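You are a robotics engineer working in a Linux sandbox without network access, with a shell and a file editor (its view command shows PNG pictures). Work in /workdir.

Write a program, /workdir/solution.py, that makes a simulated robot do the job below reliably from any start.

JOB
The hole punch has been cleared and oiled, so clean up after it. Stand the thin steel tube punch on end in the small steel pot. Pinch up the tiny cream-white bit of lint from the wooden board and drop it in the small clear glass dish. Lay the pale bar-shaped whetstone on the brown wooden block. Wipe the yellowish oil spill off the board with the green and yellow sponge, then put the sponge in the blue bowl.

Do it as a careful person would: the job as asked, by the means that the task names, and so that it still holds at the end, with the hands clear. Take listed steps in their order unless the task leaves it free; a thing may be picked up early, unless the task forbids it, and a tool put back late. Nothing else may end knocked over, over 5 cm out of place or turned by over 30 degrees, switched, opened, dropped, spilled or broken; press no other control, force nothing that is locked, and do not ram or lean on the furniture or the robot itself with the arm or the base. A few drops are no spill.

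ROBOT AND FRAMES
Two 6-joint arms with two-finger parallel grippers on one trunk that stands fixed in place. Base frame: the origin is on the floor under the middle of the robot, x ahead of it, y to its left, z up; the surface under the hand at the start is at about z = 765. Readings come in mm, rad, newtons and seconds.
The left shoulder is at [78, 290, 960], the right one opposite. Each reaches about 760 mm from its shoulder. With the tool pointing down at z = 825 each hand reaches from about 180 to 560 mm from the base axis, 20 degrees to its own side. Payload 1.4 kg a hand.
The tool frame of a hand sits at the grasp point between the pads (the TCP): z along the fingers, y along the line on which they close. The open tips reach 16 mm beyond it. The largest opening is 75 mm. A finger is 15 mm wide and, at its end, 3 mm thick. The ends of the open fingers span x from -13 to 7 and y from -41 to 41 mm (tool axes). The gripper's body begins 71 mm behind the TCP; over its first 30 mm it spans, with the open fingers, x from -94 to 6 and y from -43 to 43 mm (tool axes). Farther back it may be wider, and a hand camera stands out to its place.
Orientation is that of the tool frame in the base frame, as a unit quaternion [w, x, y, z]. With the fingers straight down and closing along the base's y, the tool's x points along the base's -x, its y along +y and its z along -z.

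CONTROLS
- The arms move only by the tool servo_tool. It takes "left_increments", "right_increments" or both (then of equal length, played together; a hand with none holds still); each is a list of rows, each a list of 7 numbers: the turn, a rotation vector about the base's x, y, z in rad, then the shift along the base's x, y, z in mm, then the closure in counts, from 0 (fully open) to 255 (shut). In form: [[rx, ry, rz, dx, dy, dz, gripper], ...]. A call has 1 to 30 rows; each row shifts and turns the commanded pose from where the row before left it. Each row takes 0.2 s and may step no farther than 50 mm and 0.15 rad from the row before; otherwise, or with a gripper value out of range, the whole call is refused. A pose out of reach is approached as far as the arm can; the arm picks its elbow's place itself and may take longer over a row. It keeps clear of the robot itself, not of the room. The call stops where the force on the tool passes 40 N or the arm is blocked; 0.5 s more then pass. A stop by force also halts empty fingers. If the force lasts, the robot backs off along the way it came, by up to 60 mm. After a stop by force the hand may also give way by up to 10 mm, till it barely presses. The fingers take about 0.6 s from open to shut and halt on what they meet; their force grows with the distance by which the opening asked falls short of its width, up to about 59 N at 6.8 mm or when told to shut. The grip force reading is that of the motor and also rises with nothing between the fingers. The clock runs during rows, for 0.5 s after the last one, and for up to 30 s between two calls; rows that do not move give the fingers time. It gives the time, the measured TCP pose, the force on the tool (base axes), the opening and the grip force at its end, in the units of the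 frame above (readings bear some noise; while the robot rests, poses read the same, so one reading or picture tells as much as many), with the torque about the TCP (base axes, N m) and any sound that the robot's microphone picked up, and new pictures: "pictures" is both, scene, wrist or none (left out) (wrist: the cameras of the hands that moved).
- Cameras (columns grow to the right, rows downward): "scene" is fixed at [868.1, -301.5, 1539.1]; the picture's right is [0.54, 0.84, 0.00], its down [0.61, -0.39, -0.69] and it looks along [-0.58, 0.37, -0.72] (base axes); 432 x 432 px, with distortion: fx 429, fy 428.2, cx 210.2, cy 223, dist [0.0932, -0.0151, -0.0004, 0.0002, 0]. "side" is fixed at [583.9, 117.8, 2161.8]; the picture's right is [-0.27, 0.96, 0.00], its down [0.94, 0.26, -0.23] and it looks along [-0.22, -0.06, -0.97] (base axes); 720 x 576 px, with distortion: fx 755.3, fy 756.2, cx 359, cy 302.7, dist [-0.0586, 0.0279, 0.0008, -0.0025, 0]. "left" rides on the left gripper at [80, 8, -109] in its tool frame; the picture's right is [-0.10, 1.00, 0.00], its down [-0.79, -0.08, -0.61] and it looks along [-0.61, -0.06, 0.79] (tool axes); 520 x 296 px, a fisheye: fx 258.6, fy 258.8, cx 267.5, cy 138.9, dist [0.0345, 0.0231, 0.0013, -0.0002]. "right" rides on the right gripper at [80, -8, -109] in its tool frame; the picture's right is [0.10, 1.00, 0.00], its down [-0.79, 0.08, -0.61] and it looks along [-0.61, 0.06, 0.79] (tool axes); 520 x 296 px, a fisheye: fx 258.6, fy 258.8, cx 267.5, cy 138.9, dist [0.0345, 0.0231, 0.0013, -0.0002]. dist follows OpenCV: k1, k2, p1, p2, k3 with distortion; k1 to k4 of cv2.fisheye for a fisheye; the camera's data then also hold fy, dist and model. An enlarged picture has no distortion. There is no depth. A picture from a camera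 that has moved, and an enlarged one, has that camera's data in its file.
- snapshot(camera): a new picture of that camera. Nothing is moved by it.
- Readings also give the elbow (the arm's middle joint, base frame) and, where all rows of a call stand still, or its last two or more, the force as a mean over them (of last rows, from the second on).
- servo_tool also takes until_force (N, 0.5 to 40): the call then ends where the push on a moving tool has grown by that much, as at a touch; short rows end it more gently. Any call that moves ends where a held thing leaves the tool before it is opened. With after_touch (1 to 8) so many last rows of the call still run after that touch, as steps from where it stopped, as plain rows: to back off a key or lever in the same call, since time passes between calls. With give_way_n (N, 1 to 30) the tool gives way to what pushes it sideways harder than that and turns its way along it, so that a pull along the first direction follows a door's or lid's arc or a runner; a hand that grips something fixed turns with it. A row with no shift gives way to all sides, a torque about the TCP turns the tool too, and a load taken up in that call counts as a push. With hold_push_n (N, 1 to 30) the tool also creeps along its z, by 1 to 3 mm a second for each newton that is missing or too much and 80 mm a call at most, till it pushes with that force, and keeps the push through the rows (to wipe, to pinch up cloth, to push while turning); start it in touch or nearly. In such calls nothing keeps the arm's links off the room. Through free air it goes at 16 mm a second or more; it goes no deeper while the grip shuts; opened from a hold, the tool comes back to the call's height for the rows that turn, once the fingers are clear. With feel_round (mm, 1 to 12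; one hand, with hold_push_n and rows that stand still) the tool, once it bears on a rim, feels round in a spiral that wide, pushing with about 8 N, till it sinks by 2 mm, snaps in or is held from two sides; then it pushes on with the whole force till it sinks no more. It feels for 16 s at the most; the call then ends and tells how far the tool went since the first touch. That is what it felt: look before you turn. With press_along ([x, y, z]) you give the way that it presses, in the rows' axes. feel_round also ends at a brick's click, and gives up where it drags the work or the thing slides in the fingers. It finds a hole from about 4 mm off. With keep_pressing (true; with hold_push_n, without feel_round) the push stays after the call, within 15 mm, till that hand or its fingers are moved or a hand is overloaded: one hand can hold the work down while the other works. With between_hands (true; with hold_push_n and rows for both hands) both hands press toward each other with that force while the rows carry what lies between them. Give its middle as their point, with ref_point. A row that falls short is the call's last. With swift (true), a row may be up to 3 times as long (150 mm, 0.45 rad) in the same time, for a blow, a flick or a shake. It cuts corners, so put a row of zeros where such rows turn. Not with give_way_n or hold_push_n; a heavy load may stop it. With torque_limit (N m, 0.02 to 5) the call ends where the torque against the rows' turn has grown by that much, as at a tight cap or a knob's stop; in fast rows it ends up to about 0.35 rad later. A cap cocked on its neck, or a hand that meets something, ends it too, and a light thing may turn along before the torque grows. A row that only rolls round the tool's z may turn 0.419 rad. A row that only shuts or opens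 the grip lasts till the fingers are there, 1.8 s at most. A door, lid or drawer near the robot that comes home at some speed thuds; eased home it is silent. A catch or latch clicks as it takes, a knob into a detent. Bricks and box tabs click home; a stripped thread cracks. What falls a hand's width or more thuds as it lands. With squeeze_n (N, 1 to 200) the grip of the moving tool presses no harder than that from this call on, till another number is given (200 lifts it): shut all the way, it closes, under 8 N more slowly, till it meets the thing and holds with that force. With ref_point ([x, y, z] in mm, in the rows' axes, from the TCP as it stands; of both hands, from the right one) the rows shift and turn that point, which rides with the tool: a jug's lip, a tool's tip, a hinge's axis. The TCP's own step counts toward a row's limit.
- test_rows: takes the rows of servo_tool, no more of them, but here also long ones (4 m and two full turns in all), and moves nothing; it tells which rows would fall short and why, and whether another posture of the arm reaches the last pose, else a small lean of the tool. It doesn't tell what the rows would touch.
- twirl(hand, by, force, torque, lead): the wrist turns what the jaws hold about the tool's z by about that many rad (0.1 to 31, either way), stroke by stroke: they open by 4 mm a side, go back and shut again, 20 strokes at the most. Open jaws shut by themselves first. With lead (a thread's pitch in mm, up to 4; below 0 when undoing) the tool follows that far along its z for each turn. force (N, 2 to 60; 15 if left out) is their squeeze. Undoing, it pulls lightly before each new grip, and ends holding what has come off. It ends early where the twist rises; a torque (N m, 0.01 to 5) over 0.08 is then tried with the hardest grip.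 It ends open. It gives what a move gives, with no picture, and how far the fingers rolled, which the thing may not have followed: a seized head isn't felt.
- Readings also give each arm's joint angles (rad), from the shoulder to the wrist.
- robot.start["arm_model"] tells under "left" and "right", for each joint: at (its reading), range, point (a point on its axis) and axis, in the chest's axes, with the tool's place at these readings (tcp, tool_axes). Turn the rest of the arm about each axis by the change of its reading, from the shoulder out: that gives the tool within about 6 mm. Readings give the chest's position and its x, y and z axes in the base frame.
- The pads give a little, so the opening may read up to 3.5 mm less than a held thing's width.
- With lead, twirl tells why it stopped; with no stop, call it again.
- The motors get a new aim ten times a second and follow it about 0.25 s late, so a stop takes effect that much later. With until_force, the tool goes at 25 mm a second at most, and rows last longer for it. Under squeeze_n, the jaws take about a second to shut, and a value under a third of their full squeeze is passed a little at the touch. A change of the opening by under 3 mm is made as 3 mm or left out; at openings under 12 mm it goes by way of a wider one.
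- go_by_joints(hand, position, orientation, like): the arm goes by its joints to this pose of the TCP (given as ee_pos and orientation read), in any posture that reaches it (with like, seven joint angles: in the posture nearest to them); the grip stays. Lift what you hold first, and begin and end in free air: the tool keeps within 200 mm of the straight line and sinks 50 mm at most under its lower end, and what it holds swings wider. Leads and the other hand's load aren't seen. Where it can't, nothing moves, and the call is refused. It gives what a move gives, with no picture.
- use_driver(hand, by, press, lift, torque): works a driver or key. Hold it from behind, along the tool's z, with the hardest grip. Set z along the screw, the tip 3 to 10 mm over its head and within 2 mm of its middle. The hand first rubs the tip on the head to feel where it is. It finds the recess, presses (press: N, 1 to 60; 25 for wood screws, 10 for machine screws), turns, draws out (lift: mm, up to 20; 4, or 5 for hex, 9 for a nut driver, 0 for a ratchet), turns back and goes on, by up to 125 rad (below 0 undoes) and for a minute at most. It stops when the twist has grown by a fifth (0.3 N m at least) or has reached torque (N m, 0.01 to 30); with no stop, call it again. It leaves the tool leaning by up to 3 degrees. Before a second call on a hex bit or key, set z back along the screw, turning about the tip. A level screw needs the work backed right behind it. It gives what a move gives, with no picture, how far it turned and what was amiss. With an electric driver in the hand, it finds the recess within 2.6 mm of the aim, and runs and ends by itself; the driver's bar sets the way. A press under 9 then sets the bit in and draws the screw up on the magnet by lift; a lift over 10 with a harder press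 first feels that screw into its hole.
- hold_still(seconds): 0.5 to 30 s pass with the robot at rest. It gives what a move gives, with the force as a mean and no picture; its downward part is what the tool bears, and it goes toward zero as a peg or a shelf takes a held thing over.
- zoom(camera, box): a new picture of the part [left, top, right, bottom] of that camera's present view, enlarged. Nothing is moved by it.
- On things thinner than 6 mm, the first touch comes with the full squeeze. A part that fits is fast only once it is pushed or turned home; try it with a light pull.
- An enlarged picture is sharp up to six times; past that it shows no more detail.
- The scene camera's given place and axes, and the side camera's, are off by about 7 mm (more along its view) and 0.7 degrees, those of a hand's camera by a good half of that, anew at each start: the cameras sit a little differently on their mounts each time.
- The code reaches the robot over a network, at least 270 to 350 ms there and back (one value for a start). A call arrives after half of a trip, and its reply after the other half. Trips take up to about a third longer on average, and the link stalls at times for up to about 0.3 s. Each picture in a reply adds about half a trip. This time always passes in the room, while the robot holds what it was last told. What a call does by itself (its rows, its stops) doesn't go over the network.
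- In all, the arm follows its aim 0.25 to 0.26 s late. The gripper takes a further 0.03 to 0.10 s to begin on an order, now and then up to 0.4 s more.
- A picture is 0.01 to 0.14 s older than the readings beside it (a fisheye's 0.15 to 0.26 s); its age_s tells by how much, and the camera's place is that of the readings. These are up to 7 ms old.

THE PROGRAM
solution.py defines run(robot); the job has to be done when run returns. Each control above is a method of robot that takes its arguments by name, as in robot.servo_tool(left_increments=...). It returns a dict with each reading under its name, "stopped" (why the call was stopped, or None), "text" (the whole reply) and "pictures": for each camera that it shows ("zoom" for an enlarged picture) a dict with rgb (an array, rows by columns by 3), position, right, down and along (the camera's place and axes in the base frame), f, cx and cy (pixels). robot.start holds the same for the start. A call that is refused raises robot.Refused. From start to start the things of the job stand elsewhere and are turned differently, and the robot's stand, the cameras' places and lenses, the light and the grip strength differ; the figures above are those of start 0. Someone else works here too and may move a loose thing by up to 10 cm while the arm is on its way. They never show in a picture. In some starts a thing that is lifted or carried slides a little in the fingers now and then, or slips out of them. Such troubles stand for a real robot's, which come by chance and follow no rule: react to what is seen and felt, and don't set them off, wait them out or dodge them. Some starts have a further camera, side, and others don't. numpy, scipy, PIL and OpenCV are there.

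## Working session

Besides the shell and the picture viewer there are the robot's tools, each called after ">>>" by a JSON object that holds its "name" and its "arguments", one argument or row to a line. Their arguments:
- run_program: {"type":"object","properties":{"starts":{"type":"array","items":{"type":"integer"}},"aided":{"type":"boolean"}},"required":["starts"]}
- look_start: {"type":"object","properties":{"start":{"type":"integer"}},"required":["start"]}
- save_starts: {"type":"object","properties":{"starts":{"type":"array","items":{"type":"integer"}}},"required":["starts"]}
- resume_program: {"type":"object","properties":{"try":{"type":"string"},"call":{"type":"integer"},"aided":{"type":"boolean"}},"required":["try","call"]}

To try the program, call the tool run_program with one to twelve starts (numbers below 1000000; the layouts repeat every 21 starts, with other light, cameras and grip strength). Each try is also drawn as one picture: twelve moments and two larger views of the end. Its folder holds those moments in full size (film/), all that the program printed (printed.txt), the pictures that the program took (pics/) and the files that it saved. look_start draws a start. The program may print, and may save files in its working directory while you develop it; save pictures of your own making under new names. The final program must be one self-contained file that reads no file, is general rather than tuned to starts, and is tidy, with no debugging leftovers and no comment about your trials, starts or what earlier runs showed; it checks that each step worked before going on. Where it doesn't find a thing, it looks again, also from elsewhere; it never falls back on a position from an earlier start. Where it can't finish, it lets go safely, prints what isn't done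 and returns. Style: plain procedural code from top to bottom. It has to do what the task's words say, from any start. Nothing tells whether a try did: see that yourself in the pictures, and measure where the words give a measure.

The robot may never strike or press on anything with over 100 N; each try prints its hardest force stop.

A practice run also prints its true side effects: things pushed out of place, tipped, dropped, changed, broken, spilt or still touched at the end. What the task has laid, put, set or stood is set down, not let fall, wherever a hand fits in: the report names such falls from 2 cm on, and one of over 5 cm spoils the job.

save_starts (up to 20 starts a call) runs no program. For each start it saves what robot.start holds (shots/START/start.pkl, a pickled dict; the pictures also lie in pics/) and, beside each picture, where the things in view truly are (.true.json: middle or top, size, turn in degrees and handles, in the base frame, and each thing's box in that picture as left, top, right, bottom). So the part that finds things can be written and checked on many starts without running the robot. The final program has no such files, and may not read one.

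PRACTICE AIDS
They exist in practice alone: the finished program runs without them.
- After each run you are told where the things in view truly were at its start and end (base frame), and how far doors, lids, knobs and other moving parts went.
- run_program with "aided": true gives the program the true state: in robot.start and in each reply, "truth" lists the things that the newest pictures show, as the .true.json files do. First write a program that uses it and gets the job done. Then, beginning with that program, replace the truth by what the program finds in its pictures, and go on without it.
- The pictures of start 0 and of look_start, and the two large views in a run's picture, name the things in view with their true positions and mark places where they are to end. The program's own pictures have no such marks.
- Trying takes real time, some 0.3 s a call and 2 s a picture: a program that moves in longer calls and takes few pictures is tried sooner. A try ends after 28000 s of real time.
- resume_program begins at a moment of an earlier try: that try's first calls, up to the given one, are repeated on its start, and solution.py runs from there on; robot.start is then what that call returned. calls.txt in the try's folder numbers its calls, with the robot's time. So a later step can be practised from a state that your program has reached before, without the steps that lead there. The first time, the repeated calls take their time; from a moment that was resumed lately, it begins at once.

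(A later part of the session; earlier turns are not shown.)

```bash
cd /workdir; sed -n 330,720p core.py
```

```text
    mapped = cv2.copyMakeBorder(mapped, search, search, search, search, cv2.BORDER_CONSTANT)
    step = grid[1, 0, 0] - grid[0, 0, 0]
    pairs = []
    for i, j in itertools.product(range(half, grid.shape[0] - half, stride), range(half, grid.shape[1] - half, stride)):
        patch = np.s_[i - half:i + half + 1, j - half:j + half + 1]
        if (seen[patch] & known[patch]).mean() < 0.85:
            continue
        fit = cv2.matchTemplate(mapped[i - half:i + half + 2 * search + 1, j - half:j + half + 2 * search + 1],
                                mine[patch], cv2.TM_CCOEFF_NORMED)
        _, peak, _, (b, a) = cv2.minMaxLoc(fit)
        if peak > 0.4 and 0 < a < 2 * search and 0 < b < 2 * search:
            da, db = ((lo - hi) / (2 * (lo + hi - 2 * peak) - 1e-9)
                      for lo, hi in ((fit[a - 1, b], fit[a + 1, b]), (fit[a, b - 1], fit[a, b + 1])))
            pairs.append((grid[i, j], grid[i, j] + step * np.array([a + da - search, b + db - search, 0])))
    return np.array(pairs)


def register(lens, place, axes, tiles):
    """The shift and turn of the tool that make its camera's picture agree with the map, or None."""
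    def camera(change):
        return carried(lens, turned(change[3:]) @ axes, place + change[:3])

    change = np.zeros(6)
    area = around(place + 70 * axes[:, 2], 230 + (place[2] - BOARD) / 2)
    for step, half, search, stride, tolerance in ((2.5, 12, 26, 5, 4), (2.5, 12, 8, 6, 2.5), (1.25, 18, 5, 10, 1.5)):
        pairs = matching_spots(camera(change), tiles, level_grid(area, BOARD, step), half, search, stride)
        if len(pairs) < 20:
            return None
        agree = cv2.findHomography(pairs[:, 0, :2], pairs[:, 1, :2], cv2.RANSAC, tolerance, maxIters=3000)[1]
        pairs = pairs[agree.ravel() > 0]
        if len(pairs) < 20:
            return None
        pixels = project(camera(change), pairs[:, 0])
        change = least_squares(
            lambda c: np.r_[(project(camera(c), pairs[:, 1]) - pixels).ravel(), c[:3] / 6, c[3:] * 40],
            change, loss="soft_l1", x_scale=[2] * 3 + [0.01] * 3).x
    return change if len(pairs) >= 35 else None


def lens_shift(lens):
    """How far the camera truly sits from its given place, by the outline of the open fingers, and a score."""
    outer = ((40.3, 12), (41.3, 10), (42.2, 5), (43, 0), (44, -5), (45, -10), (46.7, -15), (48.5, -20), (50.5, -25),
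             (52.5, -30))
    inner = ((36.2, 10), (35.2, 5), (34.2, 0), (33.2, -5))
    pairs = ([((y - 1.2, z), (y + 1.2, z)) for y, z in outer] + [((y + 1.2, z), (y - 1.2, z)) for y, z in inner]
             + [((38.6, 12), (38.6, 17.5))] * 4)
    points = np.array([[(6, side * pair[k][0], pair[k][1]) for side in (-1, 1) for pair in pairs] for k in (0, 1)])
    light = blur(np.log(lens["rgb"].mean(2).astype(np.float32) + 10), 0.6)
    axes = np.array([lens["right"], lens["down"], lens["along"]])
    shift = np.zeros(3)
    for across, along in ((np.arange(-11, 11.1, 0.5), np.arange(-10, 11, 2)),
                          (np.arange(-0.6, 0.7, 0.2), np.arange(-2, 2.1, 0.5))):
        trials = shift + np.array(list(itertools.product(across, across, along))) @ axes
        on, off = (cv2.remap(light, uv, None, cv2.INTER_LINEAR)
                   for uv in project(lens, points[:, None] - trials[None, :, None]).astype(np.float32))
        scores = (off - on).clip(-0.3, 0.9).mean(1)
        shift = trials[scores.argmax()]
    return shift, scores.max()


# ---------------------------------------------------------------- the arms

def make_arm(start, side):
    model = start["arm_model"][side]
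    chest = np.array(start["chest position"])
    axes = np.array(model["axis"])[JOINTS]
    limits = np.array(model["range"])[JOINTS] + [0.04, -0.04]
    limits[2, 0] = LEAST_ELBOW
    return SimpleNamespace(
        side=side, sign=1 if side == "left" else -1, at=np.array(model["at"])[JOINTS], limits=limits,
        pivots=np.array(model["point"])[JOINTS] + chest, axes=axes / np.linalg.norm(axes, axis=1)[:, None],
        tcp=np.array(model["tcp"]) + chest, tool=Rotation.from_matrix(np.array(model["tool_axes"]).T).as_matrix(),
        error=np.zeros(9), mount=np.zeros(3), mount_score=0.45, opening=75, weight=0, load=None)


def forward(arm, q):
    """For rows of joint angles: the tool's places and axes, the Jacobians and the joints' places."""
    turn, shift = np.eye(3)[None], np.zeros((len(q), 3))
    axes, pivots = [], []
    for i in range(6):
        pivots.append(turn @ arm.pivots[i] + shift)
        turn = turn @ turned(np.outer(q[:, i] - arm.at[i], arm.axes[i]))
        shift = pivots[i] - turn @ arm.pivots[i]
        axes.append(turn @ arm.axes[i])
    places, axes, pivots = turn @ arm.tcp + shift, np.stack(axes, 1), np.stack(pivots, 1)
    jacobians = np.concatenate([np.cross(axes, places[:, None] - pivots), axes], 2).transpose(0, 2, 1)
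    return places, turn @ arm.tool, jacobians, pivots


def inverse(arm, places, axes):
    """The joint readings that bring the tool nearest to these poses on the map, and what they miss by."""
    q = np.tile(arm.at, (len(places), 1))
    scale = np.array([1, 1, 1, 400, 400, 400])
    for _ in range(30):
        at, turn, jacobians, _ = forward(arm, q + arm.error[:6])
        miss = np.hstack([places - arm.error[6:] - at, turn_between(turn, axes)]) * scale
        jacobians = jacobians * scale[:, None]
        pull = (miss[:, None] @ jacobians)[:, 0]
        free = np.where(pull < 0, q > arm.limits[:, 0], q < arm.limits[:, 1])
        jacobians = jacobians * free[:, None]
        damped = jacobians.transpose(0, 2, 1) @ jacobians + 25 * np.eye(6)
        step = np.linalg.solve(damped, (pull * free)[..., None])[..., 0]
        q = np.clip(q + step / np.maximum(1, abs(step).max(1, keepdims=True) / 0.4), *arm.limits.T)
    return q, np.linalg.norm(miss, axis=1)


def joints(job, arm):
    return np.array(job.now[arm.side + "_joint angles"])[None, JOINTS]


def pose(job, arm):
    """Where the tool truly is on the map, as far as is known."""
    places, axes, _, _ = forward(arm, joints(job, arm) + arm.error[:6])
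    return places[0] + arm.error[6:], axes[0]


def bearing(arm, place):
    return np.degrees(np.arctan2(place[1] - arm.pivots[0, 1], place[0] - arm.pivots[0, 0]))


def tool_points(opening, load):
    return np.vstack(hand_parts(opening) + ([load.points] if load else []))


def command_for(arm, q):
    """The pose to ask for so that the soft joints come to rest at q under the weight in the hand."""
    places, axes, _, _ = forward(arm, q + forward(arm, q)[2][:, 2] * arm.weight / STIFFNESS)
    return places[0], axes[0]


def overshoot(arm, q):
    """How far beyond q each joint has to be led to rise there against gravity and friction."""
    return np.sign(forward(arm, q)[2][:, 2]) * (PLAY + PLAY_PER_NEWTON * arm.weight)


def rows_between(start, end, speed):
    """Equal turns and shifts from one pose to another, by `speed` mm a row unless that would take long."""
    step = step_between(start, end)
    turn, shift = np.linalg.norm(step[:3]), np.linalg.norm(step[3:])
    rows = int(max(min(max(shift / speed, turn / (0.04 + speed / 400)), 19), shift / 45, turn / 0.14)) + 1
    return [step / rows] * rows


def servo(job, arm, steps, **options):
    """Play these turns and shifts. A lost load is a setback, and so is a stop, unless the arm has merely sagged."""
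    rows = [[*map(float, step), round(255 * (1 - arm.opening / 75))] for step in steps]
    for first in range(0, len(rows), 30):
        job.now = job.robot.servo_tool(**{arm.side + "_increments": rows[first:first + 30]}, **options)
        if arm.load and job.now[arm.side + "_width"] < HANDLING[arm.load.name].widths[0]:
            name, arm.load, arm.weight = arm.load.name, None, 0
            job.things[name] = moved_to(job.things[name], pose(job, arm)[0])
            raise Setback(f"the {name} left the fingers")
        if job.now["stopped"] and arm.weight and "blocked" in job.now["stopped"]:
            return
        if job.now["stopped"]:
            arm.weight = 0
            raise Setback(job.now["stopped"])


def move(job, arm, place, axes, speed=40):
    """Go straight to a pose.

    A joint that works against gravity is led beyond its aim and then eased. Under a weight all of them are, and
    gently: a hand that is left hanging far below its command counts as blocked, and then sags.
    """
    now, goal = joints(job, arm), inverse(arm, place[None], axes[None])[0]
    start = command_for(arm, now)
    arm.weight = HANDLING[arm.load.name].weight if arm.load else 0
    beyond = overshoot(arm, goal)
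    beyond *= (np.sign(beyond) * (goal - now) > 0.001) | (arm.weight > 0)
    peak = command_for(arm, goal + beyond)
    ease, pause = step_between(peak, command_for(arm, goal)), [np.zeros(6)] * 2
    ending = pause + [ease / 6] * 6 + pause if arm.weight else pause + [ease] if beyond.any() else []
    servo(job, arm, rows_between(start, peak, speed) + ending)


def lift(job, arm, height, speed):
    """Go straight up to a height, and make up for what the soft joints leave of the way."""
    place, axes = pose(job, arm)
    for _ in range(3):
        sag = 30 if arm.weight and job.now["stopped"] else 0
        move(job, arm, np.r_[place[:2], height + sag], axes, speed)
        if pose(job, arm)[0][2] > height - 8:
            break


def lower(job, arm, place, axes, heights):
    """Come down on a place by stages; each makes up for what the joints' friction left of the one before."""
    for height in heights:
        for _ in range(2):
            move(job, arm, np.r_[place[:2], min(place[2] + height, pose(job, arm)[0][2])], axes, 10)
            miss = pose(job, arm)[0] - place - height * UP
            if np.linalg.norm(miss[:2]) < 3.5 and miss[2] < 5:
                break


def touch_down(job, arm, place, axes):
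    """From just above a place on the board, go on down until the board stops the tool."""
    move(job, arm, place - 4 * UP, axes, 7)
    for _ in range(5):
        height = pose(job, arm)[0][2]
        servo(job, arm, [[0, 0, 0, 0, 0, -4]])
        if height - pose(job, arm)[0][2] < 1.5 and height < place[2] + 9:
            break


def lay_down(job, arm, place, axes, rise):
    """Take the load over its place and down, and cease to bear it, without a halt in which the arm could sag."""
    start, start_axes = pose(job, arm)
    places = np.array([np.r_[start[:2], max(start[2], place[2] + rise)], place + rise * UP, place - 3 * UP, place])
    q = inverse(arm, places, np.array([start_axes, axes, axes, axes]))[0]
    q[:2] += overshoot(arm, q[:2])
    arm.weight *= 0.7  # the joints' friction bears the rest
    poses = [command_for(arm, angles[None]) for angles in (joints(job, arm)[0], *q[:3])]
    arm.weight = 0
    poses.append(command_for(arm, q[3:]))
    legs = zip(poses, poses[1:], (16, 14, 9, 10))
    servo(job, arm, [row for start, end, speed in legs for row in rows_between(start, end, speed)])


def grip(job, arm, opening, **options):
    arm.opening = opening
    servo(job, arm, np.zeros((3, 6)), **options)


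def travel(job, arm, place, axes):
    """Go to a pose by the lowest way that keeps clear of the board and the things on it."""
    start, start_axes = pose(job, arm)
    points = tool_points(job.now[arm.side + "_width"], arm.load)
    share = np.linspace(0, 1, 30)[:, None]
    turns = turned(share * turn_between(start_axes, axes)) @ start_axes
    for height in np.arange(min(start[2], place[2]), 1000, 10):
        first, last = (np.r_[p[:2], max(p[2], height)] for p in (start, place))
        way = first + share * (last - first)
        lowest = (way[:, 2:] + turns[:, 2] @ points.T).min()
        if lowest > BOARD + 25 and clearance(job, points, way, turns, [arm.load.name] if arm.load else []).min() > 20:
            break
    speed = 18 if arm.weight else 28 if arm.load else 40
    if first[2] > start[2] + 3:
        lift(job, arm, first[2], speed)
    move(job, arm, last, axes, speed)
    if last[2] > place[2] + 3:
        move(job, arm, place, axes, speed)


def park(job, arm):
    """Take the arm out of the scene camera's view of the board."""
    place = arm.pivots[0] * [1, 1, 0] + 260 * unit(55 * arm.sign) + (BOARD + 195) * UP
    if np.linalg.norm(pose(job, arm)[0] - place) > 60:
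        travel(job, arm, place, facing(55 * arm.sign, 15))


# ---------------------------------------------------------------- looking

def scene_pictures(job, area, span):
    """Enlarged pictures, each about `span` mm wide, that cover the area, with the robot left out of them."""
    cam = job.robot.start["pictures"]["scene"]
    size = np.array(cam["rgb"].shape[1::-1])
    grid = level_grid(area, BOARD + 20, 20).reshape(-1, 3)
    uv = project(cam, grid)
    uv = uv[((uv >= 0) & (uv < size)).all(1)]
    if len(uv) < 10:
        return []
    low, extent = uv.min(0), np.ptp(uv, axis=0)
    counts = np.ceil(extent / (span * cam["f"] / np.linalg.norm(grid.mean(0) - cam["position"]))).astype(int)
    side = int((extent / counts).max()) + 4
    pictures = []
    for corner in itertools.product(*(np.linspace(a, a + b - side, n) for a, b, n in zip(low, extent, counts))):
        left, top = np.clip(corner, 0, size - side).astype(int).tolist()
        if ((uv > [left, top]) & (uv < [left + side, top + side])).all(1).sum() > 8:
            reply = job.robot.zoom(camera="scene", box=[left, top, left + side, top + side])
            pictures.append(reply["pictures"]["zoom"])
    for arm in job.arms:
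        place, axes = pose(job, arm)
        pivots = forward(arm, joints(job, arm) + arm.error[:6])[3][0] + arm.error[6:]
        links = [pivots[i:i + 2] for i in range(5)]
        hand = [place + part @ axes.T for part in hand_parts(job.now[arm.side + "_width"])]
        load = [place + arm.load.points @ axes.T] if arm.load else []
        pictures = [hide(hide(hide(picture, links, 65), hand, 7), load, 12) for picture in pictures]
    return pictures


def hand_picture(job, arm, picture=None):
    """A picture of the hand's camera, placed on the map; what that takes corrects the arm's model."""
    picture = picture or job.robot.snapshot(camera=arm.side)["pictures"][arm.side]
    read_axes = Rotation.from_quat(np.roll(job.now[arm.side + "_orientation"], -1)).as_matrix()
    lens = carried(picture, read_axes.T, -read_axes.T @ job.now[arm.side + "_ee_pos"])
    width = job.now[arm.side + "_width"]
    if width > 74:
        shift, score = lens_shift(lens)
        if score > arm.mount_score:
            arm.mount, arm.mount_score = shift, score
    lens = hide(carried(lens, np.eye(3), arm.mount), hand_parts(width)[:3] + ([arm.load.points] if arm.load else []), 4)
    change = register(lens, *pose(job, arm), job.tiles)
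    if change is not None:
        effect = np.hstack([forward(arm, joints(job, arm) + arm.error[:6])[2][0], np.eye(6, 3)]) * ERROR_SPREAD
        noise = np.diag([0.5, 0.5, 0.5, 0.003, 0.003, 0.003]) ** 2
        arm.error = arm.error + ERROR_SPREAD * (effect.T @ np.linalg.solve(effect @ effect.T + noise, change))
    place, axes = pose(job, arm)
    return carried(lens, axes, place)


def without_others(job, cams, names):
    bodies = [body_of(job.things[name]) for name in names if name in job.things and name != "oil"]
    return [hide(cam, bodies, 7) for cam in cams]


def plainer_than(job, name):
    """The things that could be taken for this one, and those that are already put away."""
    order = list(SHAPES)
    return [other for other in order if other != name and (order.index(other) < order.index(name) or other in job.done)]


def survey(job):
    """Map the board afresh with the arms out of the way."""
    for arm in job.arms:
        try:
            park(job, arm)
        except Setback as trouble:
            print("While clearing the view:", trouble)
    job.tiles = scene_pictures(job, WORK_AREA, 330)
    if job.edges is None:
        job.edges, job.old_tiles = board_edges(job.tiles), job.tiles


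def changes(job):
    """The map divided by the old map: plain grey where nothing has changed."""
    return [dict(now, rgb=(130 * (now["rgb"] + 10.0) / (old["rgb"] + 10.0) - 10).clip(0, 255),
                 clear=now["clear"] & old["clear"]) for now, old in zip(job.tiles, job.old_tiles)]


def novelty(job, grid, slid=0):
    """How much lighter or darker each spot is than on the old map, since which it has slid by so much.

    Soft shadows and slight shifts do not count.
    """
    (before, known), (after, seen) = top_view(job.old_tiles, grid - slid), top_view(job.tiles, grid)
    before, after = blur(before.mean(2), 0.8), blur(after.mean(2), 0.8)
    after -= blur((after - before) * (known & seen), 4 / (grid[1, 0, 0] - grid[0, 0, 0]))
    change = np.maximum(after - cv2.dilate(before, np.ones((3, 3))), cv2.erode(before, np.ones((3, 3))) - after)
    return change.clip(0) * (known & seen)


def new_speck(job, grid, weight, slid=0):
    """The lint, as a small spot that was not there on the old map, or None."""
    change = (novelty(job, grid, slid) / 0.2).clip(0, 1)
    distance = np.hypot(*np.mgrid[-30:31, -30:31]) * (grid[1, 0, 0] - grid[0, 0, 0])
    score = weight * (mean_under(change, (distance < 4.5) * 1.0) - mean_under(change, (abs(distance - 14) < 3) * 1.0))
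    at = np.unravel_index(score.argmax(), score.shape)
    return SimpleNamespace(name="lint", top=grid[at], yaw=0, score=score[at]) if score[at] > 0.3 else None


def stray_lint(job, last):
    """The lint where it has fallen or sprung to on the board, or None; the place it has left has changed too."""
    grid = level_grid(WORK_AREA, last.top[2], 0.8)
    to_last, to_old = (np.linalg.norm((grid - t.top)[..., :2], axis=-1) for t in (last, job.old_things["lint"]))
    speck = new_speck(job, grid, (off_board(job, grid) < 0) * (to_old > 14) * (1 - to_last / 1000))
    return speck and (find(job, "lint", job.tiles, speck, 6, 0, 0.1) or speck)


def find_again(job, old, cams, reach, least=None):
    """A thing that was seen before. What looked just so on the old map, where it did not lie, is something else."""
    before = [hide(cam, [body_of(job.old_things[old.name])], 7) for cam in job.old_tiles]
    for _ in range(3):
        new = find(job, old.name, cams, old, reach, 0, least)
        if not new or not find(job, old.name, before, new, 4, 0, 0.65 * new.score):
            return new
        cams = [hide(cam, [body_of(new)], 3) for cam in cams]
    return None


def find_all(job):
    """Find on the map what is still to be dealt with."""
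    for name in SHAPES:
        if name not in job.done and not (name == "oil" and name in job.things):
            old = job.things.pop(name, None)
            cams = without_others(job, job.tiles, plainer_than(job, name))
            new = find_again(job, old, cams, 140, 0.8 * SHAPES[name][4]) if old else find(job, name, cams)
            if old and not new and name in HANDLING:
                new = stray_lint(job, old) if name == "lint" else find(job, name, changes(job), old, 700, 0, 0.33)
            if old and not new:
                new = find_again(job, old, cams, 700)
            if new:
                job.things[name] = new
                job.old_things.setdefault(name, new)


def search(job, name):
    """Look over the board with the hands' cameras for a thing that the scene camera does not show."""
    best = None
    for arm in job.arms:
```

```bash
cd /workdir; sed -n 720,1100p core.py
```

```text
    for arm in job.arms:
        for heading, distance in itertools.product((15, -25, -60), (250, 400)):
            if best and best.score > 1.5 * SHAPES[name][4]:
                break
            place = arm.pivots[0] * [1, 1, 0] + distance * unit(heading * arm.sign) + (BOARD + 150) * UP
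            travel(job, arm, place, facing(heading * arm.sign, 10))
            cams = without_others(job, [hand_picture(job, arm)], plainer_than(job, name))
            if name in job.old_things:
                thing = find_again(job, job.old_things[name], cams, 700)
            else:
                thing = find(job, name, cams, least=0.8 * SHAPES[name][4] if name == "punch" else None)
            if thing and (not best or thing.score > best.score):
                best = thing
        park(job, arm)
    if not best:
        raise Setback(f"the {name} is nowhere to be seen")
    job.things[name] = best
    job.old_things.setdefault(name, best)


def is_where_mapped(job, thing, cams):
    """Whether the part of the thing that these pictures show fits its picture on the map best without a shift."""
    _, length, width, _, _ = SHAPES[thing.name]
    step = 1.25 if length < 80 else 2
    grid = level_grid(around(thing.top, length / 2 + 110), thing.top[2], step)
    (mapped, known), (now, seen) = grain(job.tiles, grid), grain(cams, grid)
    body = known & (outside(thing.name, thing.yaw, grid[..., 0] - thing.top[0], grid[..., 1] - thing.top[1]) < 4)
    if not body.any():
        return False
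    x, y, w, h = cv2.boundingRect(body.astype(np.uint8))
    share, product, power_now, power_mapped = (
        cv2.matchTemplate(np.float32(image), np.float32(kernel * body)[y:y + h, x:x + w], cv2.TM_CCORR) / body.sum()
        for image, kernel in ((seen, 1), (now, mapped), (now ** 2, 1), (seen, mapped ** 2)))
    fit = product / np.sqrt((power_now * power_mapped).clip(1e-6)) * share.clip(0) ** 0.25 * (share > 0.1)
    _, peak, _, at = cv2.minMaxLoc(fit)
    return peak > 0.25 and step * np.hypot(at[0] - x, at[1] - y) < 3 + width / 16


def seems_moved(job, arm, name):
    """Look at the thing from where the hand is, and tell whether it seems to have left its place on the map.

    A thing that the hand hides may seem so as well; once it has been looked at afresh, its place is trusted.
    """
    old = job.things[name]
    close = without_others(job, [hand_picture(job, arm)], plainer_than(job, name))
    new = name in SEEN_CLOSE and find(job, name, close, old, 12, 0, SEEN_CLOSE[name])
    if new and abs(new.yaw - old.yaw) < 25:
        job.things[name] = new
        return False
    if name in job.doubted or is_where_mapped(job, old, scene_pictures(job, around(old.top, 150), 480)):
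        return False
    job.doubted.add(name)
    return True


def keep_map(job):
    """Let the present map be the old one, with which later maps are compared."""
    job.old_tiles = job.tiles
    job.old_things.update(job.things)


def has_moved(job, name):
    return np.linalg.norm(job.things[name].top - job.old_things[name].top) > 10


# ---------------------------------------------------------------- planning

def strain(job, arm, poses, rise, points, skip):
    """The cost of each pose: out of reach there or `rise` above, nearly stretched out, or close to things."""
    places, axes = (np.array(part) for part in zip(*poses))
    q, miss = inverse(arm, np.vstack([places, places + rise * UP]), np.vstack([axes, axes]))
    cost = 2 * miss.clip(0, 50) + 5 * (0.95 - q[:, 2]).clip(0) + 5 * (abs(q[:, 5]) - 1.6).clip(0)
    gap = clearance(job, points, places, axes, skip)
    return cost.reshape(2, -1).max(0) + 0.06 * (25 - gap).clip(0) + 0.4 * (5 - gap).clip(0)


def grasp_pose(thing, turn, pitch, shift):
    how = HANDLING[thing.name]
    axes = facing(thing.yaw + turn, pitch)
    return np.r_[thing.top[:2], BOARD + how.level] + shift * unit(thing.yaw + turn) - how.pad * axes[:, 2], axes


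def as_load(thing, place, axes):
    """The thing as the hand holds it at this pose: its points, and the one that is to go to the goal."""
    heading = np.degrees(np.arctan2(-axes[0, 1], axes[1, 1]))
    anchor = np.r_[thing.top[:2], BOARD]
    if thing.name == "punch":
        anchor += 3 * UP - 17 * unit(heading)
    anchor = (anchor - place) @ axes
    pitch = np.degrees(np.arctan2(axes[:, 2] @ unit(heading), -axes[2, 2]))
    return SimpleNamespace(name=thing.name, points=(body_of(thing) - place) @ axes - [0, anchor[1], 0],
                           anchor=anchor * [1, 0, 1], pitch=pitch, taken=(place, axes))


def release_pose(job, arm, load):
    """The best pose in which to let go of the load at its goal, and its cost."""
    how = HANDLING[load.name]
    goal = job.things[how.goal]
    pitches = {"punch": (55, 48), "lint": (10, 20, 30, 40, 50), "stone": (load.pitch,),
               "sponge": (load.pitch, load.pitch + 10, load.pitch + 20, load.pitch - 10)}[load.name]
    offsets = {"punch": (6,), "stone": (0, -7, -14, -21)}.get(load.name, (0,))
    ahead = bearing(arm, goal.top)
    poses, costs = [], []
    for swing, pitch, offset in itertools.product(range(-45, 46, 9), pitches, offsets):
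        axes = facing(ahead + swing, pitch)
        poses.append((np.r_[goal.top[:2], BOARD + how.rest] + offset * unit(ahead) - axes @ load.anchor, axes))
        askew = abs(unit(ahead + swing) @ unit(goal.yaw + 90)) if load.name == "stone" else 0
        costs.append(0.005 * abs(swing) + 0.05 * abs(pitch - pitches[0]) + 0.1 * abs(offset - offsets[0]) + 0.4 * askew)
    costs += strain(job, arm, poses, how.rise, tool_points(how.release, load), (load.name, how.goal))
    return poses[costs.argmin()], costs.min()


def choose_grasp(job, name):
    """The arm and the grasp with which the thing is best taken and brought to its goal.

    The hands take turns at the lint: a crumb that does not hold one way round may hold the other.
    """
    thing, how = job.things[name], HANDLING[name]
    turns = range(-360, 361, 15 if name == "lint" else 180)
    options = []
    for arm in job.arms:
        grasps = [g for g in itertools.product(turns, how.pitches, how.shifts) if abs(thing.yaw + g[0]) <= 110]
        poses = [grasp_pose(thing, *grasp) for grasp in grasps]
        costs = strain(job, arm, poses, 40, tool_points(how.opening, None), (name,))
        for (turn, pitch, shift), cost in zip(grasps, costs):
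            cost += (0.025 if name == "stone" else 0.08) * abs(pitch - how.pitches[0])
            cost += 0.1 * abs(shift - how.shifts[0]) + (name == "lint" and arm is job.last_arm)
            options.append((cost + 0.005 * abs(thing.yaw + turn - bearing(arm, thing.top)), arm, (turn, pitch, shift)))
    best = (25, None, None)
    for cost, arm, grasp in sorted(options, key=lambda option: option[0])[:60]:
        if cost < best[0]:
            cost += release_pose(job, arm, as_load(thing, *grasp_pose(thing, *grasp)))[1]
            best = min(best, (cost, arm, grasp), key=lambda option: option[0])
    if best[1] is None:
        raise Setback(f"the {name} or the {how.goal} is out of reach")
    return best[1:]


# ---------------------------------------------------------------- the steps

def pick_up(job, name):
    """Take the thing and lift it off the board; returns the arm that holds it."""
    how = HANDLING[name]
    arm, grasp = choose_grasp(job, name)
    for approach, height in ((travel, 90), (move, 40)):
        place, axes = grasp_pose(job.things[name], *grasp)
        approach(job, arm, place + height * UP, axes)
        if seems_moved(job, arm, name):
            raise Setback(f"the {name} seems to have been moved")
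    place, axes = grasp_pose(job.things[name], *grasp)
    arm.opening = how.opening
    if how.pad:
        lower(job, arm, place, axes, (22, 10))
        touch_down(job, arm, place, axes)
    else:
        lower(job, arm, place, axes, (30, 14, 0))
        if pose(job, arm)[0][2] > place[2] + 9:
            raise Setback(f"the fingers do not go down beside the {name}")
    job.last_arm = arm
    grip(job, arm, 0, squeeze_n=how.squeeze)
    if not how.widths[0] <= job.now[arm.side + "_width"] <= how.widths[1]:
        raise Setback(f"the {name} is not between the fingers")
    place, axes = pose(job, arm)
    arm.load = as_load(job.things[name], place, axes)
    lift(job, arm, place[2] + 35, 12)
    return arm


def let_go(job, arm, opening):
    """Open the fingers and draw them back."""
    arm.load = None
    grip(job, arm, opening)
    place, axes = pose(job, arm)
    move(job, arm, place - 45 * axes[:, 2] + 20 * UP, axes, 15)
    arm.opening = 75


def look_again(job, arm, name):
    """Carry the load back to where it was taken, and find its goal anew."""
    place, axes = arm.load.taken
    travel(job, arm, place + 35 * UP, axes)
    job.tiles = scene_pictures(job, WORK_AREA, 330)
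    old = job.things.pop(name)
    others = [other for other in plainer_than(job, name) if other != arm.load.name]
    new = find_again(job, old, without_others(job, job.tiles, others), 140)
    if not new or new.score < 0.8 * old.score:
        raise Setback(f"the {name} is not plain to see")
    job.things[name] = new
    if has_moved(job, name):
        keep_map(job)


def put_down(job, arm):
    """Bring the load over its goal, lower it and let go."""
    name, how = arm.load.name, HANDLING[arm.load.name]
    while True:
        (place, axes), cost = release_pose(job, arm, arm.load)
        if cost > 25:
            raise Setback(f"the {how.goal} is out of reach")
        entry = place - how.slant * unit(bearing(arm, place))
        back = (arm.load.taken[0] - place) * [1, 1, 0]
        travel(job, arm, entry + back * min(1, how.aside / np.linalg.norm(back)) + (how.rise + 8) * UP, axes)
        if not seems_moved(job, arm, how.goal):
            break
        look_again(job, arm, how.goal)
    if how.weight:
        lay_down(job, arm, place, axes, how.rise)
        if abs(pose(job, arm)[0][2] - place[2]) > 15:
            raise Setback(f"the {name} does not come to rest on the {how.goal}")
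    else:
        lower(job, arm, entry, axes, [how.rise])
        hand_picture(job, arm)
        lower(job, arm, entry, axes, [how.rise / 2])
        move(job, arm, place, axes, 8)
    let_go(job, arm, how.release)
    job.things[name] = moved_to(job.things[name], job.things[how.goal].top)


def oil_spots(job, cams):
    """The square millimetres of the spill that still have the colour of oil, and the share of it that is in view."""
    spill = job.things["oil"].top
    grid = level_grid(around(spill, 130), BOARD, 1)
    view, seen = top_view(without_others(job, cams, ["bowl"]), grid)
    distance = np.linalg.norm(grid - spill, axis=-1)
    if not seen.any():
        return np.zeros((0, 3)), 0
    colour = blur(tint("oil", against_board(view, seen, off_board(job, grid) < 0, 150)), 1.5)
    seen &= cv2.dilate(colour, np.ones((11, 11))) < 2.5
    return grid[seen & (colour > 0.55) & (distance < 50)], seen[distance < 42].mean()


def is_clean(spots, in_view):
    return len(spots) < 12 and in_view > 0.8


def wipe(job, arm):
    """Rub the sponge over the spill, there and back, until the scene camera shows no more oil."""
    centre = job.things["oil"].top
    eye = job.robot.start["pictures"]["scene"]["position"]
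    away = (centre - eye) * [1, 1, 0] / np.linalg.norm((centre - eye)[:2])
    points = tool_points(job.now[arm.side + "_width"], arm.load)
    for _ in range(5):
        ways = []
        for swing, side in itertools.product(range(-60, 61, 15), (1, -1)):
            heading = bearing(arm, centre) + swing
            axes = facing(heading, arm.load.pitch)
            spots = np.array([centre + u * unit(heading) + side * v * unit(heading + 90)
                              for u, v in ((-13, 68), (-13, -55), (13, -55), (13, 55))])
            poses = [(spot - axes @ arm.load.anchor, axes) for spot in spots]
            cost = strain(job, arm, poses, 30, points, ("sponge",)).max()
            cost += 0.1 * (off_board(job, spots) + 50).clip(0).max() + 0.004 * abs(swing)
            ways.append((cost, [place for place, _ in poses], axes))
        _, places, axes = min(ways, key=lambda way: way[0])
        travel(job, arm, places[0] + 25 * UP, axes)
        lower(job, arm, places[0], axes, (8,))
        move(job, arm, places[0] - 5 * UP, axes, 6)
        steps = [np.r_[0, 0, 0, (b - a) / n] for a, b, n in zip(places, places[1:], (12, 3, 11)) for _ in range(n)]
        servo(job, arm, steps, hold_push_n=5, press_along=[0, 0, -1])
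        move(job, arm, pose(job, arm)[0] + 30 * UP, axes, 12)
        for height in (90, 140):
            travel(job, arm, job.things["oil"].top + 25 * away + height * UP - axes @ arm.load.anchor, axes)
            left, in_view = oil_spots(job, scene_pictures(job, around(job.things["oil"].top, 110), 480))
            if in_view > 0.95:
                break
        if is_clean(left, in_view):
            job.done.add("oil")
            return
        centre = left.mean(0) if len(left) else centre


def put_back(job, arm):
    """Bring the load down where it was taken or, if there is no getting there, where the hand is."""
    place, axes = arm.load.taken
    for last_resort in (False, False, True):
        try:
            if last_resort:
                place = np.r_[pose(job, arm)[0][:2], place[2]]
            else:
                travel(job, arm, place + 30 * UP, axes)
            return lay_down(job, arm, place, axes, 20)
        except Setback as trouble:
            print("While putting back:", trouble)
            if not arm.load:
                return


def recover(job, name):
    """After a setback: put back what a hand still holds, and get the fingers open and off the board."""
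    for arm in job.arms:
        if arm.load:
            put_back(job, arm)
        try:
            if arm.opening < 75 or pose(job, arm)[0][2] < BOARD + 80:
                width = job.now[arm.side + "_width"]
                let_go(job, arm, arm.opening or np.clip(width + 15, HANDLING[name].release, 75))
        except Setback as trouble:
            print("While drawing back:", trouble)


def inside_of(job, name, level):
    """A fine grid at a level in the pot or dish, each spot's distance from its middle, and how far it has slid."""
    first, top = job.old_things[name].top, job.things[name].top
    narrow, wide = (level_grid(around(place, half), BOARD + level, 0.6) for place, half in ((first, 31), (top, 43)))
    before, after = top_view(job.old_tiles, narrow)[0].mean(2), top_view(job.tiles, wide)[0].mean(2)
    fit = cv2.matchTemplate(*(blur(view, 0.8) - blur(view, 4) for view in (after, before)), cv2.TM_CCOEFF_NORMED)
    slid = wide[np.unravel_index(fit.argmax(), fit.shape)] - narrow[0, 0]
    return wide, np.linalg.norm((wide - first - slid)[..., :2], axis=-1), slid


def is_in_place(job, name):
    """Whether the thing was brought near its goal and the map shows it in or on it; if so, both are noted as done."""
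    goal = job.things.get(HANDLING[name].goal)
    if goal is None or name not in job.things:
        return False
    if outside(goal.name, goal.yaw, *(job.things[name].top - goal.top)[:2]) > 40:
        return False
    shifted = name != "stone" and find(job, goal.name, job.tiles, goal, 120, 0, 0.65 * goal.score)
    if shifted and np.linalg.norm(shifted.top - goal.top) > 25:
        goal = job.things[goal.name] = shifted
    if name == "punch":
        grid, distance, slid = inside_of(job, "pot", SHAPES["pot"][0])
        shows = (novelty(job, grid, slid)[distance < 26] > 0.15).sum() > 42
        thing = shows and SimpleNamespace(name="pot", top=goal.top + 35 * UP, yaw=0)
    elif name == "lint":
        grid, distance, slid = inside_of(job, "dish", 9)
        thing = new_speck(job, grid, distance < 19, slid)
    else:
        lift, least, spare = (22, 0.4, -9) if name == "stone" else (19, 0.3, -30)
        thing = find(job, name, job.tiles, goal, 45, lift, least)
        if thing and outside(goal.name, goal.yaw, *(thing.top - goal.top)[:2]) > spare:
            thing = None
    if thing:
        job.things[name] = thing
        job.done |= {name, HANDLING[name].goal}
    return bool(thing)


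def run(robot):
    job = SimpleNamespace(robot=robot, now=robot.start, things={}, old_things={}, done=set(), doubted=set(), edges=None,
                          arms=[make_arm(robot.start, side) for side in ("left", "right")], last_arm=None)
    survey(job)
    job.now, parked = robot.start, job.now
    for arm in job.arms:
        hand_picture(job, arm, robot.start["pictures"][arm.side])
    job.now = parked
    for name, how in HANDLING.items():
        for attempt in range(8):
            try:
                find_all(job)
                to_wipe = name == "sponge" and "oil" not in job.done
                for needed in [how.goal, name] + ["oil"] * to_wipe:
                    if needed not in job.things:
                        search(job, needed)
                if attempt == 0 or has_moved(job, how.goal):
                    keep_map(job)
                arm = pick_up(job, name)
                if to_wipe:
                    wipe(job, arm)
                try:
                    put_down(job, arm)
                except Setback as trouble:
                    if not arm.load or how.goal not in job.things:
                        raise
                    print(f"Second try at putting the {name} down: {trouble}")
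                    put_down(job, arm)
            except (Setback, robot.Refused) as trouble:
                print(f"Setback with the {name}: {trouble}")
                recover(job, name)
            survey(job)
            if is_in_place(job, name):
                break
    undone = [f"the {name} is not at the {how.goal}" for name, how in HANDLING.items() if name not in job.done]
    if "oil" not in job.things or not is_clean(*oil_spots(job, job.tiles)):
        undone.append("the oil is not wiped up")
    print("Not done: " + "; ".join(undone) if undone else "All done.")
```

```bash
cd /workdir; cat solution.py | tail -80; echo ------; cat shim.py; echo -----; cat mkprobe.py; ls runs | tail -30
```

```text
import numpy as np,cv2
def lint(r):
    return [(t['centre'],t.get('yaw'),t.get('tilt'),t.get('size')) for t in r.get('truth') or [] if 'lint' in t['name']]
def run(robot):
    h='left' if robot.start['left_width']<40 else 'right'
    ims=[]
    for w in (27,16,12,8,5,2):
        r=robot.servo_tool(**{h+'_increments':[[0,0,0,0,0,0,round(255*(1-w/75))]]*2},squeeze_n=200)
        z=robot.zoom(camera=h,box=[217,95,317,195]); ims.append(cv2.resize(z['pictures']['zoom']['rgb'][...,::-1],(440,440)))
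        print(w,r['t'],r[h+'_width'],r[h+'_grasp_force'],r[h+'_ee_pos'],r[h+'_contact_force'],lint(z))
    cv2.imwrite('steps.png',np.vstack([np.hstack(ims[:3]),np.hstack(ims[3:])]))
------


# ---- development shim
import pickle as _pk, sys as _sys, time as _time, traceback as _tb
_LOG = open('log.txt', 'w'); _REC = []; _N = [0]; _T = {}; _J = []
np.set_printoptions(suppress=True, linewidth=250, precision=1)
_NAMES = {'fine hole punch': 'punch', 'tool pot': 'pot', 'bit of lint': 'lint', 'glass dish': 'dish', 'whetstone': 'stone', 'burnishing block': 'block', 'sponge': 'sponge', 'water bowl': 'bowl'}
def _log(*a): print(*a, file=_LOG, flush=True)
def _stack():
    f = _sys._getframe(2); n = []
    while f and f.f_code.co_name != 'run':
        if not f.f_code.co_name.startswith(('_', '<')) and f.f_code.co_name not in ('servo', 'move'): n.append(f.f_code.co_name)
        f = f.f_back
    return '/'.join(n[::-1])
class _Robot:
    def __init__(s, r): s.r = r; s.start = r.start; s.Refused = r.Refused
    def __getattr__(s, name):
        def _call(**k):
            r = getattr(s.r, name)(**k); _N[0] += 1; where = _stack()
            _REC.append((_N[0], where, name, {a: b for a, b in r.items() if a != 'pictures'}, r.get('pictures'), k))
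            if name == 'servo_tool':
                h = 'left' if 'left_increments' in k else 'right'; rows = np.array(k[h + '_increments'])
                R = Rotation.from_quat(np.roll(r[h + '_orientation'], -1)).as_matrix()
                e = Rotation.from_matrix(R @ np.diag([-1., 1, -1])).as_euler('ZYX', degrees=True) * [1, -1, 1]
                x = [l[:110] for l in r['text'].split('\n') if not l.startswith(('left_', 'right_', 'chest', 't:', 'left joints', 'right joints', 'stops so'))]
                _log(_N[0], where, h[0], f"t{r['t']}", len(rows), 'd', rows[:, 3:6].sum(0).round(), 'p', np.round(r[h + '_ee_pos']), e.round(), 'el', round(r[h + '_joint angles'][3], 2), 'F', np.round(r[h + '_contact_force']), 'w', r[h + '_width'], x or '')
            for t in r.get('truth') or []:
                n = _NAMES.get(t['name'])
                if n and (n not in _T or np.linalg.norm(np.array(t['centre']) - _T[n]) > 1.5):
                    _T[n] = np.array(t['centre']); _log('   TRUE', _N[0], n, t['centre'], 'yaw', t.get('yaw'), 'tilt', t.get('tilt'), t.get('foot_top_z'))
            return r
        return _call
def _wrap(name, show):
    f = globals()[name]
    def _g(*a, **k):
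        r = f(*a, **k); t = show(a, r)
        if t: _log('  ', name, t)
        return r
    globals()[name] = _g
_wrap('register', lambda a, r: 'FAIL' if r is None else f'{r[:3]} {np.degrees(r[3:])}')
_wrap('find', lambda a, r: f'{a[1]} {"w" if a[2] and a[2][0].get("model") == "fisheye" else "s"} ' + (f'{r.top} {r.yaw:.0f} s{r.score:.2f}' if r else 'none'))
_wrap('choose_grasp', lambda a, r: f'{r[0].side} {r[1]}')
_wrap('oil_spots', lambda a, r: f'{len(r[0])} {r[1]:.2f}')
_wrap('is_in_place', lambda a, r: f'{a[1]} {r} cpu {_time.process_time():.0f}')
_wrap('is_where_mapped', lambda a, r: f'{a[1].name} {r}')
_wrap('recover', lambda a, r: 'done')
_mv = move
def move(job, arm, place, axes, *a, **k):
    if not _J: _J.append(job)
    try: _mv(job, arm, place, axes, *a, **k)
    finally:
        p, R = pose(job, arm); _LOG.seek(_LOG.tell() - 1); _log(' | to', place.round(), 'err', (p - place).round(), round(np.degrees(np.linalg.norm(turn_between(axes, R))), 1))
move.__name__ = '_move'
_run = run
def run(robot):
    _REC.append((0, 'start', 'start', {a: b for a, b in robot.start.items() if a != 'pictures'}, robot.start['pictures'], {}))
    try: _run(_Robot(robot))
    except Exception: _log(_tb.format_exc()); raise
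    finally: _pk.dump(_REC, open('rec.pkl', 'wb'))
-----
import sys
from cmdtrace import *
run,call,body=sys.argv[1],int(sys.argv[2]),open(sys.argv[3]).read()
R=rec(run); S=R[0][3]
C={h:[np.array(S[h+'_ee_pos']),Q(S[h+'_orientation'])] for h in ('left','right')}
for r in R:
    if r[2]=='servo_tool' and r[0]<=call:
        h='left' if 'left_increments' in r[5] else 'right'
        for row in np.array(r[5][h+'_increments']): C[h]=[C[h][0]+row[3:6],turned(row[:3])@C[h][1]]
nxt=[r for r in R if r[2]=='servo_tool' and r[0]>call][0]
src=open('core.py').read()+f'''
np.set_printoptions(suppress=True,linewidth=200,precision=3)
_S={ {k:S[k] for k in ("arm_model","chest position")}!r}
H={h!r}; C=[np.array({C[h][0].tolist()}),np.array({C[h][1].tolist()})]
NEXT=np.array({nxt[5][h+"_increments"]})[:,:6]
Z=[0]*6; LAST=[]
def run(robot):
    arm=make_arm(_S,H); arm.limits[2,0]=0.24
    T=[0]
    def go(rows,lab,**k):
        for row in np.array(rows,float): C[:]=[C[0]+row[3:6],turned(row[:3])@C[1]]
        d=robot.servo_tool(**{{H+'_increments':[[float(v) for v in x]+[255] for x in rows]}},**k)
        p=np.array(d[H+'_ee_pos']); O=Rotation.from_quat(np.roll(d[H+'_orientation'],-1)).as_matrix(); q=np.array(d[H+'_joint angles'])[JOINTS]
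        fp,fo,_,_=forward(arm,q[None]); qc,_=inverse(arm,(C[0]-p+fp[0])[None],(C[1]@O.T@fo[0])[None])
        print(lab,len(rows),round(d['t']-T[0],1),'p',p.round(),'lead',(C[0]-p).round(),round(np.linalg.norm(C[0]-p),1),round(np.degrees(np.linalg.norm(turn_between(O,C[1]))),1),(qc[0]-q)[1:4],np.round(d[H+'_contact_force']),(d['stopped'] or '')[:60]); T[0]=d['t']
        LAST[:]=[d]; return d["stopped"]
'''+''.join('    '+l+'\n' for l in body.split('\n'))
open('solution.py','w').write(src)
030_start93
031_start131
032_start131
033_start102
034_start51
035_start149
035_start150
035_start151
035_start153
035_start154
035_start155
035_start157
035_start158
036_start155
037_start155
038_start1243
038_start210
038_start2576
038_start3909
038_start4233
038_start5571
038_start6910
038_start7244
038_start8583
038_start9912
039_start3909
039_start6910
039_start9912
040_start9912
041_start9912
```

```bash
cd /workdir; cat > solution.py <<'E'
import numpy as np,cv2
def lint(r):
    return [(t['centre'],t.get('yaw'),t.get('tilt')) for t in r.get('truth') or [] if 'lint' in t['name']]
def run(robot):
    h='left' if robot.start['left_width']<40 else 'right'
    ims=[]
    for w in (27,12,8,5,2):
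        r=robot.servo_tool(**{h+'_increments':[[0,0,0,0,0,0,round(255*(1-w/75))]]*2},squeeze_n=200)
        z=robot.zoom(camera=h,box=[217,95,317,195]); ims.append(cv2.resize(z['pictures']['zoom']['rgb'][...,::-1],(300,300)))
        print(w,r['t'],r[h+'_width'],r[h+'_grasp_force'],r[h+'_ee_pos'],r[h+'_contact_force'],lint(z))
    r=robot.servo_tool(**{h+'_increments':[[0,0,0,0,0,10,round(255*(1-w/75))]]*4})
    z=robot.zoom(camera=h,box=[217,95,317,195]); ims.append(cv2.resize(z['pictures']['zoom']['rgb'][...,::-1],(300,300)))
    print(w,r['t'],r[h+'_width'],r[h+'_grasp_force'],r[h+'_ee_pos'],r[h+'_contact_force'],lint(z))
    cv2.imwrite('steps.png',np.hstack(ims))
E
```

```text
(no output)
```

>>> {"name": "resume_program", "arguments": {
  "try": "030_start131",
  "call": 43,
  "aided": true
}}

```text
start 131: the program ran to its end; ended at 111 s after 12 calls; force stops 0; side effects: lint is still touched; sponge was laid on the spill, not wiped over it; picture: runs/042_start131/film.png
truly, at the start (base frame, mm): fine hole punch middle [268.0, -290.0, 768.0], turned 64.0 degrees; tool pot middle [431.0, -184.0, 790.0], turned -89.0 degrees; glass dish middle [400.0, -37.0, 774.0], turned -90.0 degrees; whetstone middle [499.0, 80.0, 788.0], turned 0.0 degrees; burnishing block middle [570.0, -139.0, 776.0], turned -77.0 degrees; sponge middle [314.0, 246.0, 781.0]; water bowl middle [490.0, 227.0, 793.0], turned 142.0 degrees; looped strap middle [509.0, -333.0, 773.0], its own corners [[160.0, -255.0, 763.0], [385.0, -631.0, 791.0], [666.0, -378.0, 765.0], [667.0, -213.0, 766.0]], 96% lying open; cobbler's hammer middle [401.0, -448.0, 778.0], turned 46.0 degrees; oily skewer middle [620.0, -100.0, 766.0], turned -90.0 degrees
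truly, at the end (base frame, mm): fine hole punch middle [447.0, -177.0, 808.0], turned 19.0 degrees; tool pot middle [431.0, -184.0, 790.0], turned -89.0 degrees; bit of lint middle [256.0, 5.0, 790.0], turned -99.0 degrees; glass dish middle [400.0, -37.0, 774.0], turned -90.0 degrees; whetstone middle [499.0, 80.0, 788.0], turned 0.0 degrees; burnishing block middle [570.0, -139.0, 776.0], turned -77.0 degrees; sponge middle [314.0, 246.0, 781.0]; water bowl middle [490.0, 227.0, 793.0], turned 142.0 degrees; stitched belt middle [315.0, -520.0, 775.0], its own corners [[294.0, -34.0, 766.0], [250.0, -1016.0, 770.0], [366.0, -793.0, 779.0], [329.0, -366.0, 766.0]], 100% lying open; belt blank middle [388.0, -615.0, 734.0], its own corners [[811.0, -614.0, 771.0], [173.0, -616.0, 758.0], [176.0, -535.0, 464.0], [812.0, -632.0, 772.0]], 100% lying open; belt blank middle [394.0, -607.0, 728.0], its own corners [[747.0, -580.0, 768.0], [147.0, -585.0, 436.0], [166.0, -633.0, 751.0], [836.0, -604.0, 770.0]], 100% lying open; belt blank middle [406.0, -609.0, 737.0], its own corners [[819.0, -587.0, 766.0], [195.0, -559.0, 505.0], [195.0, -577.0, 502.0], [579.0, -624.0, 767.0]], 100% lying open; belt blank middle [374.0, -657.0, 721.0], its own corners [[800.0, -634.0, 773.0], [140.0, -617.0, 418.0], [145.0, -668.0, 715.0], [370.0, -681.0, 779.0]], 100% lying open; belt blank middle [409.0, -572.0, 726.0], its own corners [[527.0, -539.0, 781.0], [361.0, -604.0, 797.0], [189.0, -529.0, 424.0], [861.0, -578.0, 764.0]], 100% lying open; belt blank middle [399.0, -634.0, 731.0], its own corners [[825.0, -622.0, 770.0], [176.0, -528.0, 482.0], [169.0, -627.0, 671.0], [708.0, -656.0, 767.0]], 100% lying open; belt blank middle [400.0, -612.0, 722.0], its own corners [[841.0,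 -607.0, 768.0], [184.0, -499.0, 433.0], [184.0, -516.0, 427.0], [842.0, -624.0, 762.0]], 100% lying open
27 101.0 27.0 0.1 [252.6, -4.2, 781.6] [-0.6, -0.1, 5.0] [([260.0, 0.0, 767.0], -90.0, 6)]
12 103.0 12.2 0.0 [252.1, -4.3, 781.5] [-0.4, -0.3, 4.8] [([260.0, 0.0, 767.0], -90.0, 6)]
8 104.9 8.5 0.7 [251.8, -4.5, 781.5] [0.4, -0.9, 5.0] [([259.0, -1.0, 767.0], -97.0, 6)]
5 106.8 7.0 12.5 [251.9, -4.7, 781.5] [-0.2, -1.3, 4.3] [([259.0, -1.0, 767.0], -98.0, 3)]
2 108.6 6.3 49.7 [251.6, -4.8, 781.5] [0.8, 1.1, 5.1] [([259.0, -1.0, 767.0], -98.0, 4)]
2 110.8 6.7 50.1 [248.4, 0.6, 805.0] [0.2, 1.1, -3.8] [([256.0, 5.0, 790.0], -99.0, 5)]
```

>>> {"name": "resume_program", "arguments": {
  "try": "021_start102",
  "call": 53,
  "aided": true
}}

```text
start 102: the program ran to its end; ended at 116 s after 12 calls; force stops 0; side effects: lint is still touched; sponge was laid on the spill, not wiped over it; picture: runs/043_start102/film.png
truly, at the start (base frame, mm): fine hole punch middle [368.0, -240.0, 768.0], turned 64.0 degrees; tool pot middle [511.0, -217.0, 790.0], turned -17.0 degrees; glass dish middle [500.0, 13.0, 774.0], turned -90.0 degrees; whetstone middle [599.0, 130.0, 788.0], turned 0.0 degrees; burnishing block middle [636.0, -95.0, 776.0], turned -9.0 degrees; sponge middle [326.0, 261.0, 781.0]; water bowl middle [570.0, 236.0, 793.0], turned -178.0 degrees
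truly, at the end (base frame, mm): fine hole punch middle [527.0, -216.0, 807.0], turned 0.0 degrees; tool pot middle [511.0, -217.0, 790.0], turned -17.0 degrees; bit of lint middle [357.0, 54.0, 788.0], turned -94.0 degrees; glass dish middle [500.0, 13.0, 774.0], turned -90.0 degrees; whetstone middle [599.0, 130.0, 788.0], turned 0.0 degrees; burnishing block middle [636.0, -95.0, 776.0], turned -9.0 degrees; sponge middle [326.0, 261.0, 781.0]; water bowl middle [570.0, 236.0, 793.0], turned -178.0 degrees; stitched belt middle [415.0, -470.0, 775.0], its own corners [[394.0, 16.0, 766.0], [350.0, -966.0, 770.0], [466.0, -743.0, 779.0], [429.0, -316.0, 766.0]], 100% lying open; belt blank middle [488.0, -565.0, 734.0], its own corners [[911.0, -564.0, 771.0], [273.0, -566.0, 758.0], [276.0, -485.0, 464.0], [912.0, -582.0, 772.0]], 100% lying open; belt blank middle [451.0, -648.0, 716.0], its own corners [[719.0, -498.0, 785.0], [224.0, -608.0, 366.0], [632.0, -718.0, 777.0], [700.0, -708.0, 778.0]], 99% lying open; belt blank middle [474.0, -607.0, 721.0], its own corners [[900.0, -584.0, 773.0], [240.0, -567.0, 418.0], [245.0, -618.0, 715.0], [470.0, -631.0, 779.0]], 100% lying open; belt blank middle [494.0, -557.0, 728.0], its own corners [[847.0, -530.0, 768.0], [247.0, -535.0, 436.0], [266.0, -583.0, 751.0], [936.0, -554.0, 770.0]], 100% lying open; oily skewer middle [720.0, -50.0, 766.0], turned -90.0 degrees; belt blank middle [498.0, -621.0, 730.0], its own corners [[915.0, -594.0, 772.0], [232.0, -584.0, 436.0], [230.0, -634.0, 670.0], [400.0, -658.0, 782.0]], 100% lying open; belt blank middle [495.0, -591.0, 724.0], its own corners [[948.0, -605.0, 771.0], [260.0, -516.0, 409.0], [253.0, -532.0, 406.0], [587.0, -618.0, 779.0]], 100% lying open
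27 106.0 27.0 0.0 [352.9, 35.0, 784.2] [0.8, -0.9, 5.7] [([360.0, 50.0, 767.0], -90.0, 6)]
12 108.0 12.0 0.1 [355.6, 36.9, 784.2] [1.5, -1.1, 4.6] [([362.0, 51.0, 767.0], -94.0, 6)]
8 109.8 8.1 0.4 [356.4, 37.5, 784.0] [1.2, -0.6, 4.8] [([364.0, 52.0, 767.0], -94.0, 10)]
5 111.8 6.6 38.7 [356.9, 38.0, 784.0] [2.3, -2.6, 4.7] [([364.0, 53.0, 767.0], -94.0, 10)]
2 113.5 6.3 56.5 [356.9, 37.9, 784.0] [2.4, -2.5, 5.0] [([364.0, 53.0, 767.0], -94.0, 10)]
2 115.8 6.3 56.0 [349.6, 40.4, 805.9] [-1.0, 0.7, -2.9] [([357.0, 54.0, 788.0], -94.0, 10)]
```

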